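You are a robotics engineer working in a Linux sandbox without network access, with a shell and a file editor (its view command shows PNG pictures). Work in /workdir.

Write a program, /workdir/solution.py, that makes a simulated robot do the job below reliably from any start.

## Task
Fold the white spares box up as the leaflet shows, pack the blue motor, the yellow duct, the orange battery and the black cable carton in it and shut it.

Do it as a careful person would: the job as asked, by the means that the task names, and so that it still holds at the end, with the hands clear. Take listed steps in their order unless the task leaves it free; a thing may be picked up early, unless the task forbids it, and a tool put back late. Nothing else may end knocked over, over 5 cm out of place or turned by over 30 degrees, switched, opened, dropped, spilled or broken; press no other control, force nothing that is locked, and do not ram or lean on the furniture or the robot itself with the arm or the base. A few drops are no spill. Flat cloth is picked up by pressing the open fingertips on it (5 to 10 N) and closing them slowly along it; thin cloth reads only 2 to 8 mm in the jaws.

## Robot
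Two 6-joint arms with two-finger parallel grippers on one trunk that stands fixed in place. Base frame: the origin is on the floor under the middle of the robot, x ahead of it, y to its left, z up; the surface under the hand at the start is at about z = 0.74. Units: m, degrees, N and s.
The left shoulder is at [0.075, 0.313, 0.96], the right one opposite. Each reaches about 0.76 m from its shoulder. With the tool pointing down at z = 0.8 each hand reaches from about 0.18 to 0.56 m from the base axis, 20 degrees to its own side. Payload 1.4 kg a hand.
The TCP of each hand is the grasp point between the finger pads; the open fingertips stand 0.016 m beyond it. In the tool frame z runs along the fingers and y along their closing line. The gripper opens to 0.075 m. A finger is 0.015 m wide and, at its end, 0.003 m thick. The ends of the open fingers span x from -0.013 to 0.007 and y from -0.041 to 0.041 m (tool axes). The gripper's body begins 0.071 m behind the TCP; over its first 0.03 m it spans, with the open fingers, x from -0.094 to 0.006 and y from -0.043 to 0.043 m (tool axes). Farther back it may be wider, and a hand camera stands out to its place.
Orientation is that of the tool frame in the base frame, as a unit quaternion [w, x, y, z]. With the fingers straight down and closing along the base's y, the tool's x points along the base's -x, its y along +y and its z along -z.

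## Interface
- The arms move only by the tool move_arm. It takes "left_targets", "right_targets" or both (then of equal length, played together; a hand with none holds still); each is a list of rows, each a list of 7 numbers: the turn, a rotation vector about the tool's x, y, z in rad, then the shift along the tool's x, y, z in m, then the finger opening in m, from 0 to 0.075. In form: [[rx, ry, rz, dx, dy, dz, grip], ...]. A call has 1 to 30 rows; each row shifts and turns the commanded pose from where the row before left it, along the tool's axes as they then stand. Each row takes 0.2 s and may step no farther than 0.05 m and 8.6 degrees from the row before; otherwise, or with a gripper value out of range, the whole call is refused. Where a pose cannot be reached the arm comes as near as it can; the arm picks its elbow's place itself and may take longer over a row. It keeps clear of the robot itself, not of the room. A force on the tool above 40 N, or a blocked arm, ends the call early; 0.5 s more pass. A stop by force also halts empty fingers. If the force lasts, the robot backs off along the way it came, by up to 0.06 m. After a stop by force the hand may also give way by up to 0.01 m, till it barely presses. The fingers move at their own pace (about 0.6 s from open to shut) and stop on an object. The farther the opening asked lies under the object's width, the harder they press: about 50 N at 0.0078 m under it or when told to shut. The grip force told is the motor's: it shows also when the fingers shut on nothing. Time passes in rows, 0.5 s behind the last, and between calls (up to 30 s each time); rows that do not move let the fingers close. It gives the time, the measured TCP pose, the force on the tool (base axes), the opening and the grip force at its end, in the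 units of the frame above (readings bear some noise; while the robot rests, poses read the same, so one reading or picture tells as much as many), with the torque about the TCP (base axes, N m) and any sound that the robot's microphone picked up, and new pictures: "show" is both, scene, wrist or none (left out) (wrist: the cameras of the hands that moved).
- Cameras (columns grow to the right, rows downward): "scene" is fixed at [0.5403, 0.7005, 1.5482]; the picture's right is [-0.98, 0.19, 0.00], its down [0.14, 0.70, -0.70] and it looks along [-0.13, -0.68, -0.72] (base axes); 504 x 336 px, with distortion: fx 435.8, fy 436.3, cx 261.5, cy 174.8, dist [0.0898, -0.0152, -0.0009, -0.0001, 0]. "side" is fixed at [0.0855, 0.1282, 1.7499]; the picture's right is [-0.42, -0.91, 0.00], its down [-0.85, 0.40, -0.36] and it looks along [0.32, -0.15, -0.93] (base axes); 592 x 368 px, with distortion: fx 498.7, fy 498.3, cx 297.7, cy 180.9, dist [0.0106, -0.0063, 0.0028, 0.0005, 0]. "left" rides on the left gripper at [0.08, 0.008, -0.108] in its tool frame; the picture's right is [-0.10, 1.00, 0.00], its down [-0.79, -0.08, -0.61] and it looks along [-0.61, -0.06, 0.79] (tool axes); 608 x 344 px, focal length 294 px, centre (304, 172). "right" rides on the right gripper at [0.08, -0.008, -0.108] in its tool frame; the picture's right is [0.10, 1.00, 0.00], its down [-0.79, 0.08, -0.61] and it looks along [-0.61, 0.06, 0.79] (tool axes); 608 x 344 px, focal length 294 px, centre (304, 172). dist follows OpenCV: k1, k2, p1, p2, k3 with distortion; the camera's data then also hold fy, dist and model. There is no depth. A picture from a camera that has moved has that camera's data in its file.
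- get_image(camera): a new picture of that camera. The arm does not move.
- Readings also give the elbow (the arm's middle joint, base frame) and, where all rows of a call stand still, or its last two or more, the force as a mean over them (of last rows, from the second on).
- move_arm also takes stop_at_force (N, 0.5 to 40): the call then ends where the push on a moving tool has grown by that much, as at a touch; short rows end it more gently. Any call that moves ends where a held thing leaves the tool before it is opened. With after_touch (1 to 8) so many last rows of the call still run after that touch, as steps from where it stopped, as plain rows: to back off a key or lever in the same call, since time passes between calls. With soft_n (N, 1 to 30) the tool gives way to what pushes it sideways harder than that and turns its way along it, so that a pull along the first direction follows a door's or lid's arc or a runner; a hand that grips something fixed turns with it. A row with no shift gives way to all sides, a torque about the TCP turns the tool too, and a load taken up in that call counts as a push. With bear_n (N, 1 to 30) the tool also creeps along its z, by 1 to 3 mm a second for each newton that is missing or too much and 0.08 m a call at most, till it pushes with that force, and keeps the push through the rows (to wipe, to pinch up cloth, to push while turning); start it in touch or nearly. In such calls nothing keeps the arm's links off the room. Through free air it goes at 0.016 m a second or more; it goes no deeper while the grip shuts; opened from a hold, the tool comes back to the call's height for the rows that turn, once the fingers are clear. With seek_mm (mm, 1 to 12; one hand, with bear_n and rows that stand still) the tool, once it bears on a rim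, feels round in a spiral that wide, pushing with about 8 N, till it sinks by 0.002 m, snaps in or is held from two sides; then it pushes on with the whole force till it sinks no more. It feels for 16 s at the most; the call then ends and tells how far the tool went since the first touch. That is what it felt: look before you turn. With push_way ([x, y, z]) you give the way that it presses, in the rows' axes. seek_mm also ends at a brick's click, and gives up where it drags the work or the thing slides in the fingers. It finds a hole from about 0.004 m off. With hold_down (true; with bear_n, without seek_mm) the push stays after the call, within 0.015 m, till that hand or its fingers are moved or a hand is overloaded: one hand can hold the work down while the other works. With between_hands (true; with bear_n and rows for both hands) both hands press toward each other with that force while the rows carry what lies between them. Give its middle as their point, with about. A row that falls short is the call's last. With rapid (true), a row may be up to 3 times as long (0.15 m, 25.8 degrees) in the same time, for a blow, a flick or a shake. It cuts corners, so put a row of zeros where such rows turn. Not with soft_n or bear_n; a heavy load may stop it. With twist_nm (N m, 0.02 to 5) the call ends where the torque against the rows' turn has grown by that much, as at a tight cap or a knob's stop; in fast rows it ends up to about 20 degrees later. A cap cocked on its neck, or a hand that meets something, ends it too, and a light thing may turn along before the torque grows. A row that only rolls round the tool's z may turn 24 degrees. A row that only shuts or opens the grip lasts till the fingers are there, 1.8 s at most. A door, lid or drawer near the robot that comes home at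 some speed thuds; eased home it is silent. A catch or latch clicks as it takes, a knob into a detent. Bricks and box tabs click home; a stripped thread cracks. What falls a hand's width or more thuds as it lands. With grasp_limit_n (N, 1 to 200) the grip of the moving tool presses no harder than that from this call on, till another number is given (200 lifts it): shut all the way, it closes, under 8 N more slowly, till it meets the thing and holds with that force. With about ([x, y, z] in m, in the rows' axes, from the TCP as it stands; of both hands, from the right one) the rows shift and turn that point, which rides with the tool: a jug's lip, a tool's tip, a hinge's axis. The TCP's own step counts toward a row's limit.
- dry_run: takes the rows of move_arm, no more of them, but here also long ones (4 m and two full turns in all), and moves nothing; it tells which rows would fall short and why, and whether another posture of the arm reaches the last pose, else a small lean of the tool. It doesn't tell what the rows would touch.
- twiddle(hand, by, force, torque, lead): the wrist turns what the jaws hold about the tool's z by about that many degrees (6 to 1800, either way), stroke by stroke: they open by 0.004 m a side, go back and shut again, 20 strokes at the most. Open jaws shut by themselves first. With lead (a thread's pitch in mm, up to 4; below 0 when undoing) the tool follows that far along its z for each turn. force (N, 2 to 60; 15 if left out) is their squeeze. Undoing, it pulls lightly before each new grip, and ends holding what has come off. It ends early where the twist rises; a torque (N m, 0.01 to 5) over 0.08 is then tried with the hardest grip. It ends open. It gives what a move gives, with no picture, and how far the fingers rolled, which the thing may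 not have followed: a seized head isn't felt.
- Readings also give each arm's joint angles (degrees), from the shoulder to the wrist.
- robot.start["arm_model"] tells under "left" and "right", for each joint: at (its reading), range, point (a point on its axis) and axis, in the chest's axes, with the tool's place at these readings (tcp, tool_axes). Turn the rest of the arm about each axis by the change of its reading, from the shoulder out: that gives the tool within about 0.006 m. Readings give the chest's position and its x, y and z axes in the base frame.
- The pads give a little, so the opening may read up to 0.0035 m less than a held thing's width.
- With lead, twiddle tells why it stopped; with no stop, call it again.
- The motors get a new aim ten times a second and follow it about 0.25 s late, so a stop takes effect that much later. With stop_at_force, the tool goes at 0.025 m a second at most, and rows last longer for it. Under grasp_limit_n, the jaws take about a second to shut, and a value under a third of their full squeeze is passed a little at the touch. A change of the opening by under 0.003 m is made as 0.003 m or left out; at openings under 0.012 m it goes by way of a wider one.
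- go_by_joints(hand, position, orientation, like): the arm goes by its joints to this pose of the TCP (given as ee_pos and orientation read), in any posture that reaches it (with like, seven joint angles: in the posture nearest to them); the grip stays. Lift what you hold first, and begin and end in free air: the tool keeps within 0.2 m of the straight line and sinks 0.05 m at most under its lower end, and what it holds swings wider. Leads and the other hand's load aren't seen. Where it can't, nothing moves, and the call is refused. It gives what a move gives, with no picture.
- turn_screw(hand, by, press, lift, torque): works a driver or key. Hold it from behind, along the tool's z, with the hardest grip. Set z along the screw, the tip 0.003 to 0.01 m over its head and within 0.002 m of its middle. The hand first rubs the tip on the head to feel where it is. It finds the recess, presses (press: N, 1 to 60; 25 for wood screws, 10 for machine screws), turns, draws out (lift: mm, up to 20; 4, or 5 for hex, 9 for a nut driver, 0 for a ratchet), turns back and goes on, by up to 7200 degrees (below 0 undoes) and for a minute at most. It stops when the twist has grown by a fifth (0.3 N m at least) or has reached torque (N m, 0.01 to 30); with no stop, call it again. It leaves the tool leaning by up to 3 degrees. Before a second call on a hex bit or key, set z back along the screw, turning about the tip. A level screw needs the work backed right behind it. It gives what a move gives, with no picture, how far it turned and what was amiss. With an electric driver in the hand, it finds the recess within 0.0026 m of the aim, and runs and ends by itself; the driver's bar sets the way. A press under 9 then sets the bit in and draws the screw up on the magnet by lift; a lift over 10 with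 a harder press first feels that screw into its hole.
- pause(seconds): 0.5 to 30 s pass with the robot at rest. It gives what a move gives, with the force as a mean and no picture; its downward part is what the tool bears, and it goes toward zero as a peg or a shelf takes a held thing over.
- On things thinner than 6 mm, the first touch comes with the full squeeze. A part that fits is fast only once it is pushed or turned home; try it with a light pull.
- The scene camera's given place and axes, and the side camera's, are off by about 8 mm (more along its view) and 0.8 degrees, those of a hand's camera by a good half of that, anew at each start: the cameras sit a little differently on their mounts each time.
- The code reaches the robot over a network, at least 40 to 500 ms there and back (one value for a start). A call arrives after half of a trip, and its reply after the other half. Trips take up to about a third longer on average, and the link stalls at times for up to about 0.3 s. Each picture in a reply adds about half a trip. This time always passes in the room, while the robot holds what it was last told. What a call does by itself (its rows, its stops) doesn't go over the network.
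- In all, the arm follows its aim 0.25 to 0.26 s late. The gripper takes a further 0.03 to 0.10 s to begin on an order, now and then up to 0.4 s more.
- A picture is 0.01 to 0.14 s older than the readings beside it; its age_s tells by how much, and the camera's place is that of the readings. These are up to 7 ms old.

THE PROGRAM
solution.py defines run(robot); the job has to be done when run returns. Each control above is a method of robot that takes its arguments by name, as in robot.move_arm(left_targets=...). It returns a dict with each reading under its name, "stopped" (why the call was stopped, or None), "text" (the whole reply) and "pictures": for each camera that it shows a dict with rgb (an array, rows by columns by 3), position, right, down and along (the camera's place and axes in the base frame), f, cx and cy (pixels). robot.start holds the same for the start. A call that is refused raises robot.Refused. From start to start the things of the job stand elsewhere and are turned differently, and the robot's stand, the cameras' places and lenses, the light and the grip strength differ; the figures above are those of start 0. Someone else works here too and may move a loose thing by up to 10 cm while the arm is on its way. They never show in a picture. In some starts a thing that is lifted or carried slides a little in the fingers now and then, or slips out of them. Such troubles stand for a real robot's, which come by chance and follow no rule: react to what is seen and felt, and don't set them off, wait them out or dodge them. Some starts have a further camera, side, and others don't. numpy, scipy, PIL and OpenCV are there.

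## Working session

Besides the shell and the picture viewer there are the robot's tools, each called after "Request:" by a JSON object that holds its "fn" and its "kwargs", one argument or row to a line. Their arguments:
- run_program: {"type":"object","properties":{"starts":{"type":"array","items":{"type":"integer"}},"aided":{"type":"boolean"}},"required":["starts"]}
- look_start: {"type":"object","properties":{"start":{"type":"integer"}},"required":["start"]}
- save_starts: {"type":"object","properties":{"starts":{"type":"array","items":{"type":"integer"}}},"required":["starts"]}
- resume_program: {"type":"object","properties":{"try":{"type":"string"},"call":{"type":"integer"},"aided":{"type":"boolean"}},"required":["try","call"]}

Start 0 reads:
time: 0.0
left_ee_pos: [0.2409, 0.4876, 0.9969]
left_orientation: [0.001, -0.001, 1.0, 0.005]
left_force: [0.5, 1.3, 0.1]
left_torque: [0.01, 0.02, -0.01]
left_finger_gap: 0.0749
left_finger_force: 0.1
left_joint angles: [-39.6, 4.2, 0.0, 96.4, 79.0, 90.4, -39.5]
left_elbow: [0.09, 0.325, 1.2231]
right_ee_pos: [0.3131, -0.1156, 0.9529]
right_orientation: [0.003, -0.002, 1.0, 0.008]
right_force: [0.4, -0.3, 0.0]
right_torque: [0.0, -0.01, 0.0]
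right_finger_gap: 0.0749
right_finger_force: 0.0
right_joint angles: [31.6, 16.6, 0.0, 91.7, 71.1, 89.4, 31.4]
right_elbow: [0.141, -0.2502, 1.2131]
chest position: [0.0001, 0.0001, 0.96]
chest axes: [[1.0, -0.0002, 0.0], [0.0002, 1.0, 0.0], [0.0, 0.0, 1.0]]
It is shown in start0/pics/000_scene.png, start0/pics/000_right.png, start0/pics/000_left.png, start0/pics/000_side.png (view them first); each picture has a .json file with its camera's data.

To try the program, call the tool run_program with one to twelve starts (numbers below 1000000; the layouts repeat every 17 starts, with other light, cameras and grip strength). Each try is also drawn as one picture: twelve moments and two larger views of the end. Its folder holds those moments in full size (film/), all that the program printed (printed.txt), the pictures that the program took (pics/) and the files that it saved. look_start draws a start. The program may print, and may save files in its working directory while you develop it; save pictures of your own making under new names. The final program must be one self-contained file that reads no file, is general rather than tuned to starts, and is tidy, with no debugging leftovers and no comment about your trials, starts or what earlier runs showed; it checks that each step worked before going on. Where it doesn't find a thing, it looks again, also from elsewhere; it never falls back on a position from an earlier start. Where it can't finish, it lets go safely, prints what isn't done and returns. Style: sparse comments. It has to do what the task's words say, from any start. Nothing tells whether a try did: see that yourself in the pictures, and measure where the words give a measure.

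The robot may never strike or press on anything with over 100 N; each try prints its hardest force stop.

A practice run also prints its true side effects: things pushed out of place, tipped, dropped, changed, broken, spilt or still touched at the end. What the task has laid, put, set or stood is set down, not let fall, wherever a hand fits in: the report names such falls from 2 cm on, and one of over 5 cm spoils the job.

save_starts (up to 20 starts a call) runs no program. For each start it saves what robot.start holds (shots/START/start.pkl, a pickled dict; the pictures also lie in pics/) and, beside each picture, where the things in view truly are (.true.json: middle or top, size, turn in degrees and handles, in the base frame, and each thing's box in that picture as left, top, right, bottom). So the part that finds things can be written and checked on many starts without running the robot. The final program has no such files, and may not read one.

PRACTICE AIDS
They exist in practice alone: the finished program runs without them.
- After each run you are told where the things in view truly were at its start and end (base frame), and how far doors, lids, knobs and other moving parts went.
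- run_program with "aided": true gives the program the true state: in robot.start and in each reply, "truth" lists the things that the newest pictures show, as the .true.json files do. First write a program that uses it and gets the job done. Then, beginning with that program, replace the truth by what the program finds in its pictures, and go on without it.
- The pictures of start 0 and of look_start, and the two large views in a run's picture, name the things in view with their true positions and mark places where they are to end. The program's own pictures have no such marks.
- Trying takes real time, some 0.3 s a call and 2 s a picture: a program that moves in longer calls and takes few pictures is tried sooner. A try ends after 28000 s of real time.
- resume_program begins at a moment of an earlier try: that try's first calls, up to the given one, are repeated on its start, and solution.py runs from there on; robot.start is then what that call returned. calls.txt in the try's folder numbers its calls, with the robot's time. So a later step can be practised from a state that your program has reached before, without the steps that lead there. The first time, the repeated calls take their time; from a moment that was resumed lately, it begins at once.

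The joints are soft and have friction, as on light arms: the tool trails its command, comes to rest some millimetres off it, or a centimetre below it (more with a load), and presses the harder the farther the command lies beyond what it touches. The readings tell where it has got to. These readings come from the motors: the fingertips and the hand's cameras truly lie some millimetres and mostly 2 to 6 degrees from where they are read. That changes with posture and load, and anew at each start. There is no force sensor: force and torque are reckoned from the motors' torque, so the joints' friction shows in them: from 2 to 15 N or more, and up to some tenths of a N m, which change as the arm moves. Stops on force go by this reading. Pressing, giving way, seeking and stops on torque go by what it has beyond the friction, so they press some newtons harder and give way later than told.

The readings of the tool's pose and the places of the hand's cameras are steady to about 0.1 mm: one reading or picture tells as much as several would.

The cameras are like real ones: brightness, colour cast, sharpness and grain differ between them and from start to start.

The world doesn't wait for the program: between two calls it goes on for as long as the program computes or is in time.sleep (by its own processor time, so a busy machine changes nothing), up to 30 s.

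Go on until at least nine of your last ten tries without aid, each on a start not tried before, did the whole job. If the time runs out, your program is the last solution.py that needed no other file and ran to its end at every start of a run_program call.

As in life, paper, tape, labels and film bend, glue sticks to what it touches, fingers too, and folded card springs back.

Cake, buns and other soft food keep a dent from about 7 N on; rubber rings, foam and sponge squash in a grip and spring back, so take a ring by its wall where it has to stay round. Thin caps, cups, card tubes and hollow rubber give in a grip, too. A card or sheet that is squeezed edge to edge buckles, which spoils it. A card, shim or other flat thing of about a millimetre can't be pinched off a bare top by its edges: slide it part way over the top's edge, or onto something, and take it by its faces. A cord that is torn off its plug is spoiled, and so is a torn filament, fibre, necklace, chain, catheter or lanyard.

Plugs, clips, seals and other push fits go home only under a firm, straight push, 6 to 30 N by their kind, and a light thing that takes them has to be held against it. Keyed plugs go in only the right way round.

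```bash
cd /workdir; ls -laR . | head -50; for f in start0/pics/*.json; do echo $f; cat $f; echo; done; nproc; free -g; python3 -c "import numpy, scipy, cv2, PIL; print(numpy.__version__, scipy.__version__, cv2.__version__, PIL.__version__)"
```

```text
.:
total 16
drwxr-xr-x  4 agent agent 4096 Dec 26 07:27 .
drwxr-xr-x 22 root  root  4096 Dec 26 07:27 ..
drwxr-xr-x  2 agent agent 4096 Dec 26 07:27 pics
drwxr-xr-x  3 agent agent 4096 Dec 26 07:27 start0

./pics:
total 8
drwxr-xr-x 2 agent agent 4096 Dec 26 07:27 .
drwxr-xr-x 4 agent agent 4096 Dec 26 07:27 ..

./start0:
total 12
drwxr-xr-x 3 agent agent 4096 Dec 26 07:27 .
drwxr-xr-x 4 agent agent 4096 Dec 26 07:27 ..
drwxr-xr-x 2 agent agent 4096 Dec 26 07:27 pics

./start0/pics:
total 1224
drwxr-xr-x 2 agent agent   4096 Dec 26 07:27 .
drwxr-xr-x 3 agent agent   4096 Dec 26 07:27 ..
-rw-r--r-- 1 agent agent    198 Jan  1  1970 000_left.json
-rw-r--r-- 1 agent agent 307285 Jan  1  1970 000_left.png
-rw-r--r-- 1 agent agent    198 Jan  1  1970 000_right.json
-rw-r--r-- 1 agent agent 264131 Jan  1  1970 000_right.png
-rw-r--r-- 1 agent agent    278 Jan  1  1970 000_scene.json
-rw-r--r-- 1 agent agent 288723 Jan  1  1970 000_scene.png
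-rw-r--r-- 1 agent agent    277 Jan  1  1970 000_side.json
-rw-r--r-- 1 agent agent 357833 Jan  1  1970 000_side.png
start0/pics/000_left.json
{"position": [0.161, 0.4938, 1.1047], "right": [0.0942, 0.9955, 0.0101], "down": [0.7863, -0.0806, 0.6126], "along": [0.6107, -0.0496, -0.7903], "f": 293.7, "cx": 304.0, "cy": 172.0, "age_s": 0.037}
start0/pics/000_right.json
{"position": [0.2324, -0.1244, 1.0594], "right": [-0.1019, 0.9947, 0.0142], "down": [0.7838, 0.0714, 0.6169], "along": [0.6127, 0.074, -0.7869], "f": 293.7, "cx": 304.0, "cy": 172.0, "age_s": 0.024}
start0/pics/000_scene.json
{"position": [0.5403, 0.7005, 1.5482], "right": [-0.9811, 0.1935, 0.0], "down": [0.1389, 0.7042, -0.6963], "along": [-0.1347, -0.6831, -0.7178], "f": 435.8, "cx": 261.5, "cy": 174.8, "fy": 436.3, "dist": [0.0898, -0.0152, -0.0009, -0.0001, 0], "model": "radial", "age_s": 0.016}
start0/pics/000_side.json
{"position": [0.0855, 0.1282, 1.7499], "right": [-0.4238, -0.9058, 0.0], "down": [-0.8461, 0.3959, -0.3569], "along": [0.3232, -0.1512, -0.9342], "f": 498.7, "cx": 297.7, "cy": 180.9, "fy": 498.3, "dist": [0.0106, -0.0063, 0.0028, 0.0005, 0], "model": "radial", "age_s": 0.032}
2
               total        used        free      shared  buff/cache   available
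Mem:               3           0           3           0           0           3
Swap:              0           0           0
2.3.5 1.16.1 4.12.0 12.3.0
```

View /workdir/start0/pics/000_scene.png

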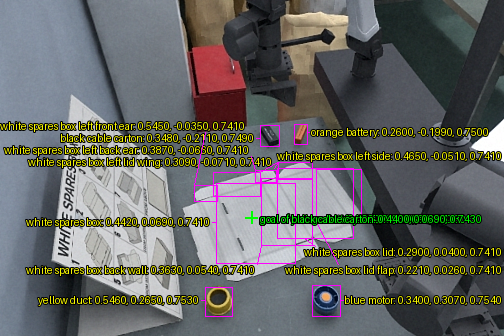

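View /workdir/start0/pics/000_right.png

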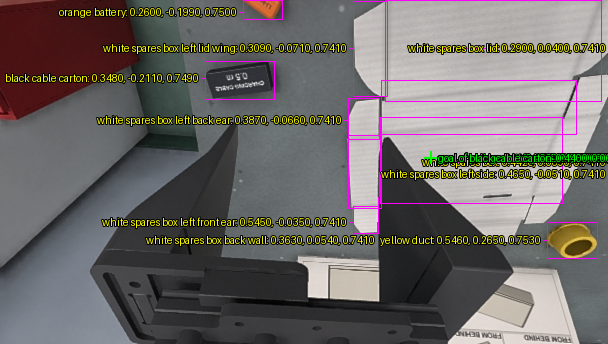

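View /workdir/start0/pics/000_left.png

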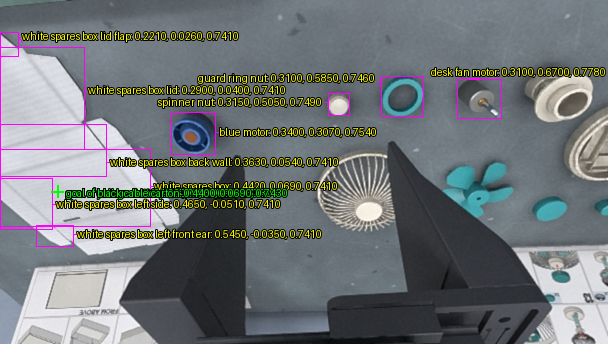

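View /workdir/start0/pics/000_side.png

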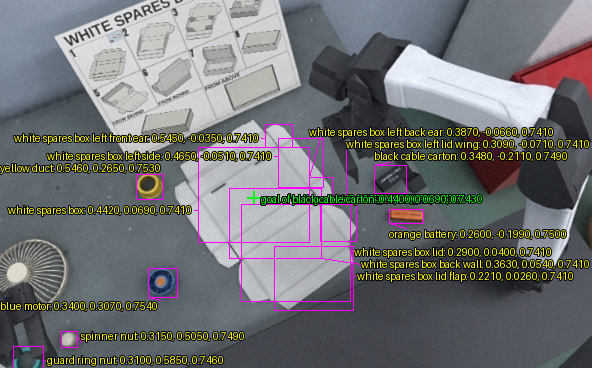

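Request:
{"fn": "save_starts", "kwargs": {
  "starts": [0,1,2,3,4,5,6,7,8,9,10,11,12,13,14,15,16]
}}

```text
shots/0: start.pkl, pics/000_scene.true.json, pics/000_right.true.json, pics/000_left.true.json, pics/000_side.true.json
shots/1: start.pkl, pics/000_scene.true.json, pics/000_right.true.json, pics/000_left.true.json, pics/000_side.true.json
shots/2: start.pkl, pics/000_scene.true.json, pics/000_right.true.json, pics/000_left.true.json, pics/000_side.true.json
shots/3: start.pkl, pics/000_scene.true.json, pics/000_right.true.json, pics/000_left.true.json, pics/000_side.true.json
shots/4: start.pkl, pics/000_scene.true.json, pics/000_right.true.json, pics/000_left.true.json, pics/000_side.true.json
shots/5: start.pkl, pics/000_scene.true.json, pics/000_right.true.json, pics/000_left.true.json, pics/000_side.true.json
shots/6: start.pkl, pics/000_scene.true.json, pics/000_right.true.json, pics/000_left.true.json, pics/000_side.true.json
shots/7: start.pkl, pics/000_scene.true.json, pics/000_right.true.json, pics/000_left.true.json, pics/000_side.true.json
shots/8: start.pkl, pics/000_scene.true.json, pics/000_right.true.json, pics/000_left.true.json, pics/000_side.true.json
shots/9: start.pkl, pics/000_scene.true.json, pics/000_right.true.json, pics/000_left.true.json, pics/000_side.true.json
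shots/10: start.pkl, pics/000_scene.true.json, pics/000_right.true.json, pics/000_left.true.json, pics/000_side.true.json
shots/11: start.pkl, pics/000_scene.true.json, pics/000_right.true.json, pics/000_left.true.json, pics/000_side.true.json
shots/12: start.pkl, pics/000_scene.true.json, pics/000_right.true.json, pics/000_left.true.json, pics/000_side.true.json
shots/13: start.pkl, pics/000_scene.true.json, pics/000_right.true.json, pics/000_left.true.json, pics/000_side.true.json
shots/14: start.pkl, pics/000_scene.true.json, pics/000_right.true.json, pics/000_left.true.json, pics/000_side.true.json
shots/15: start.pkl, pics/000_scene.true.json, pics/000_right.true.json, pics/000_left.true.json, pics/000_side.true.json
shots/16: start.pkl, pics/000_scene.true.json, pics/000_right.true.json, pics/000_left.true.json, pics/000_side.true.json
```

```bash
cd /workdir; ls -R shots/0; cat shots/0/pics/000_side.true.json; echo; python3 -c "
import pickle, numpy as np
d=pickle.load(open('shots/0/start.pkl','rb'))
for k,v in d.items():
    if k=='pictures':
        for c,p in v.items(): print(c,{a:(b if a!='rgb' else b.shape) for a,b in p.items()})
    else: print(k,':',v)
"
```

```text
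shots/0:
pics
start.pkl

shots/0/pics:
000_left.json
000_left.png
000_left.true.json
000_right.json
000_right.png
000_right.true.json
000_scene.json
000_scene.png
000_scene.true.json
000_side.json
000_side.png
000_side.true.json
{"time_s": 0.0, "things": [{"name": "white spares box", "centre": [0.442, 0.069, 0.741], "size": [0.203, 0.118, 0.003], "yaw": 101.0, "tilt": 0, "foot_top_z": [0.74, 0.743], "box": [198, 147, 309, 242]}, {"name": "blue motor", "centre": [0.34, 0.307, 0.754], "size": [0.05, 0.05, 0.028], "yaw": -18.0, "tilt": 0, "foot_top_z": [0.74, 0.768], "box": [148, 268, 177, 297]}, {"name": "white spares box inside", "top": [0.44, 0.069, 0.743], "size": [0.176, 0.081], "yaw": 101.0}, {"name": "yellow duct", "centre": [0.546, 0.265, 0.753], "size": [0.052, 0.052, 0.026], "yaw": 122.0, "tilt": 0, "foot_top_z": [0.74, 0.766], "box": [136, 174, 163, 199]}, {"name": "orange battery", "centre": [0.26, -0.199, 0.75], "size": [0.068, 0.02, 0.02], "yaw": -120.0, "tilt": 0, "foot_top_z": [0.74, 0.76], "box": [389, 209, 423, 223]}, {"name": "black cable carton", "centre": [0.348, -0.211, 0.749], "size": [0.068, 0.028, 0.018], "yaw": -78.0, "tilt": 0, "foot_top_z": [0.74, 0.758], "box": [374, 165, 406, 193]}, {"name": "white spares box left lid wing", "centre": [0.309, -0.071, 0.741], "handles": [[0.302, -0.082, 0.741]], "moves": "turns", "axis": [-0.98, -0.19, 0.0], "pivot": [0.309, -0.055, 0.741], "now": 0.0, "shut_open": [90.0, 0.0], "box": [320, 204, 356, 241]}, {"name": "white spares box left back ear", "centre": [0.387, -0.066, 0.741], "handles": [[0.369, -0.061, 0.741]], "moves": "turns", "axis": [-0.19, 0.98, 0.0], "pivot": [0.41, -0.062, 0.741], "now": 0.0, "shut_open": [90.0, 0.0], "box": [309, 177, 332, 204]}, {"name": "spinner nut", "centre": [0.315, 0.505, 0.749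], "size": [0.026, 0.026, 0.018], "yaw": -90.0, "tilt": 0, "foot_top_z": [0.74, 0.758], "box": [61, 331, 77, 347]}, {"name": "white spares box left side", "centre": [0.465, -0.051, 0.741], "moves": "turns", "axis": [-0.98, -0.19, 0.0], "pivot": [0.461, -0.03, 0.741], "now": 0.0, "shut_open": [90.0, 0.0], "box": [278, 138, 323, 187]}, {"name": "white spares box lid", "centre": [0.29, 0.04, 0.741], "moves": "turns", "axis": [-0.19, 0.98, 0.0], "pivot": [0.343, 0.05, 0.741], "now": -0.0, "shut_open": [90.0, 0.0], "box": [241, 204, 350, 301]}, {"name": "white spares box lid flap", "centre": [0.221, 0.026, 0.741], "handles": [[0.213, 0.025, 0.741]], "moves": "turns", "axis": [-0.19, 0.98, 0.0], "pivot": [0.237, 0.029, 0.741], "now": 0.0, "shut_open": [90.0, 0.0], "box": [274, 246, 353, 310]}, {"name": "guard ring nut", "centre": [0.31, 0.585, 0.746], "size": [0.049, 0.049, 0.013], "yaw": -90.0, "tilt": 0, "foot_top_z": [0.74, 0.753], "box": [13, 346, 43, 371]}, {"name": "white spares box back wall", "centre": [0.363, 0.054, 0.741], "moves": "turns", "axis": [-0.19, 0.98, 0.0], "pivot": [0.384, 0.058, 0.741], "now": -0.0, "shut_open": [90.0, 0.0], "box": [229, 188, 321, 258]}, {"name": "desk fan motor", "centre": [0.31, 0.67, 0.778], "size": [0.028, 0.028, 0.076], "yaw": -90.0, "tilt": 0, "foot_top_z": [0.74, 0.816]}, {"name": "white spares box left front ear", "centre": [0.545, -0.035, 0.741], "handles": [[0.562, -0.023, 0.741]], "moves": "turns", "axis": [0.19, -0.98, 0.0], "pivot": [0.52, -0.041, 0.741], "now": -0.0, "shut_open": [90.0, 0.0], "box": [265, 124, 292, 147]}]}
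stopped : None
text : time: 0.0
left_ee_pos: [0.2409, 0.4876, 0.9969]
left_orientation: [0.001, -0.001, 1.0, 0.005]
left_force: [0.5, 1.3, 0.1]
left_torque: [0.01, 0.02, -0.01]
left_finger_gap: 0.0749
left_finger_force: 0.1
left_joint angles: [-39.6, 4.2, 0.0, 96.4, 79.0, 90.4, -39.5]
left_elbow: [0.09, 0.325, 1.2231]
right_ee_pos: [0.3131, -0.1156, 0.9529]
right_orientation: [0.003, -0.002, 1.0, 0.008]
right_force: [0.4, -0.3, 0.0]
right_torque: [0.0, -0.01, 0.0]
right_finger_gap: 0.0749
right_finger_force: 0.0
right_joint angles: [31.6, 16.6, 0.0, 91.7, 71.1, 89.4, 31.4]
right_elbow: [0.141, -0.2502, 1.2131]
chest position: [0.0001, 0.0001, 0.96]
chest axes: [[1.0, -0.0002, 0.0], [0.0002, 1.0, 0.0], [0.0, 0.0, 1.0]]
time : 0.0
left_ee_pos : [0.2409, 0.4876, 0.9969]
left_orientation : [0.001, -0.001, 1.0, 0.005]
left_force : [0.5, 1.3, 0.1]
left_torque : [0.01, 0.02, -0.01]
left_finger_gap : 0.0749
left_finger_force : 0.1
left_joint angles : [-39.6, 4.2, 0.0, 96.4, 79.0, 90.4, -39.5]
left_elbow : [0.09, 0.325, 1.2231]
right_ee_pos : [0.3131, -0.1156, 0.9529]
right_orientation : [0.003, -0.002, 1.0, 0.008]
right_force : [0.4, -0.3, 0.0]
right_torque : [0.0, -0.01, 0.0]
right_finger_gap : 0.0749
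right_finger_force : 0.0
right_joint angles : [31.6, 16.6, 0.0, 91.7, 71.1, 89.4, 31.4]
right_elbow : [0.141, -0.2502, 1.2131]
chest position : [0.0001, 0.0001, 0.96]
chest axes : [[1.0, -0.0002, 0.0], [0.0002, 1.0, 0.0], [0.0, 0.0, 1.0]]
scene {'position': array([0.5403, 0.7005, 1.5482]), 'right': array([-0.9811,  0.1935,  0.    ]), 'down': array([ 0.1389,  0.7042, -0.6963]), 'along': array([-0.1347, -0.6831, -0.7178]), 'f': 435.8, 'cx': 261.5, 'cy': 174.8, 'fy': 436.3, 'dist': array([ 0.0898, -0.0152, -0.0009, -0.0001,  0.    ]), 'model': 'radial', 'age_s': 0.016, 'rgb': (336, 504, 3)}
right {'position': array([ 0.2324, -0.1244,  1.0594]), 'right': array([-0.1019,  0.9947,  0.0142]), 'down': array([0.7838, 0.0714, 0.6169]), 'along': array([ 0.6127,  0.074 , -0.7869]), 'f': 293.7, 'cx': 304.0, 'cy': 172.0, 'age_s': 0.024, 'rgb': (344, 608, 3)}
left {'position': array([0.161 , 0.4938, 1.1047]), 'right': array([0.0942, 0.9955, 0.0101]), 'down': array([ 0.7863, -0.0806,  0.6126]), 'along': array([ 0.6107, -0.0496, -0.7903]), 'f': 293.7, 'cx': 304.0, 'cy': 172.0, 'age_s': 0.037, 'rgb': (344, 608, 3)}
side {'position': array([0.0855, 0.1282, 1.7499]), 'right': array([-0.4238, -0.9058,  0.    ]), 'down': array([-0.8461,  0.3959, -0.3569]), 'along': array([ 0.3232, -0.1512, -0.9342]), 'f': 498.7, 'cx': 297.7, 'cy': 180.9, 'fy': 498.3, 'dist': array([ 0.0106, -0.0063,  0.0028,  0.0005,  0.    ]), 'model': 'radial', 'age_s': 0.032, 'rgb': (368, 592, 3)}
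arm_model : {'left': {'at': [-39.64, 4.16, 0.0, 96.43, 78.95, 90.35, -39.5], 'range': [[-148.0, 173.0], [-88.0, 118.0], [0.0, 0.0], [2.0, 175.0], [-88.0, 88.0], [2.0, 178.0], [-118.0, 118.0]], 'point': [[0.06, 0.3, -0.0409], [0.0754, 0.3127, 0.0], [0.0754, 0.3127, 0.0], [0.0902, 0.325, 0.2633], [0.2841, 0.4856, 0.2773], [0.315, 0.5112, 0.2036], [0.2846, 0.4864, 0.168]], 'axis': [[0.0, 0.0, -1.0], [-0.6379, 0.7701, 0.0], [0.0, 0.0, 0.0], [-0.6379, 0.7701, 0.0], [-0.6379, 0.7701, 0.0], [0.7701, 0.6379, 0.008], [-0.0022, -0.0099, 1.0]], 'slides': [False, False, False, False, False, False, False], 'tcp': [0.2409, 0.4876, 0.0369], 'tool_axes': [[-1.0, -0.0024, -0.0023], [-0.0024, 1.0, 0.0099], [0.0022, 0.0099, -1.0]]}, 'right': {'at': [31.59, 16.56, 0.0, 91.65, 71.06, 89.43, 31.38], 'range': [[-148.0, 173.0], [-88.0, 118.0], [0.0, 0.0], [2.0, 175.0], [-88.0, 88.0], [2.0, 178.0], [-118.0, 118.0]], 'point': [[0.06, -0.3, -0.0409], [0.077, -0.2895, 0.0], [0.077, -0.2895, 0.0], [0.1411, -0.2501, 0.253], [0.3553, -0.1184, 0.2335], [0.3898, -0.0972, 0.16], [0.3563, -0.1174, 0.1242]], 'axis': [[0.0, 0.0, 1.0], [-0.5238, 0.8518, 0.0], [0.0, 0.0, 0.0], [-0.5238, 0.8518, 0.0], [-0.5238, 0.8518, 0.0], [-0.8518, -0.5238, -0.0126], [0.0056, 0.015, -0.9999]], 'slides': [False, False, False, False, False, False, False], 'tcp': [0.3131, -0.1155, -0.0071], 'tool_axes': [[-1.0, -0.0037, -0.0056], [-0.0038, 0.9999, 0.015], [0.0056, 0.015, -0.9999]]}}
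```

```bash
cd /workdir; mkdir -p v; python3 -c "
from PIL import Image
for c in ['side','scene','left','right']:
    im=Image.open(f'shots/0/pics/000_{c}.png'); im.resize((im.width*3,im.height*3),Image.LANCZOS).save(f'v/s0_{c}.png')
import numpy as np
for c in ['side','scene']:
    ims=[Image.open(f'shots/{s}/pics/000_{c}.png').convert('RGB').resize((500,320)) for s in range(17)]
    W=Image.new('RGB',(2000,1600))
    for i,im in enumerate(ims): W.paste(im,((i%4)*500,(i//4)*320))
    W.save(f'v/all_{c}.png')
"
```

```text
(no output)
```

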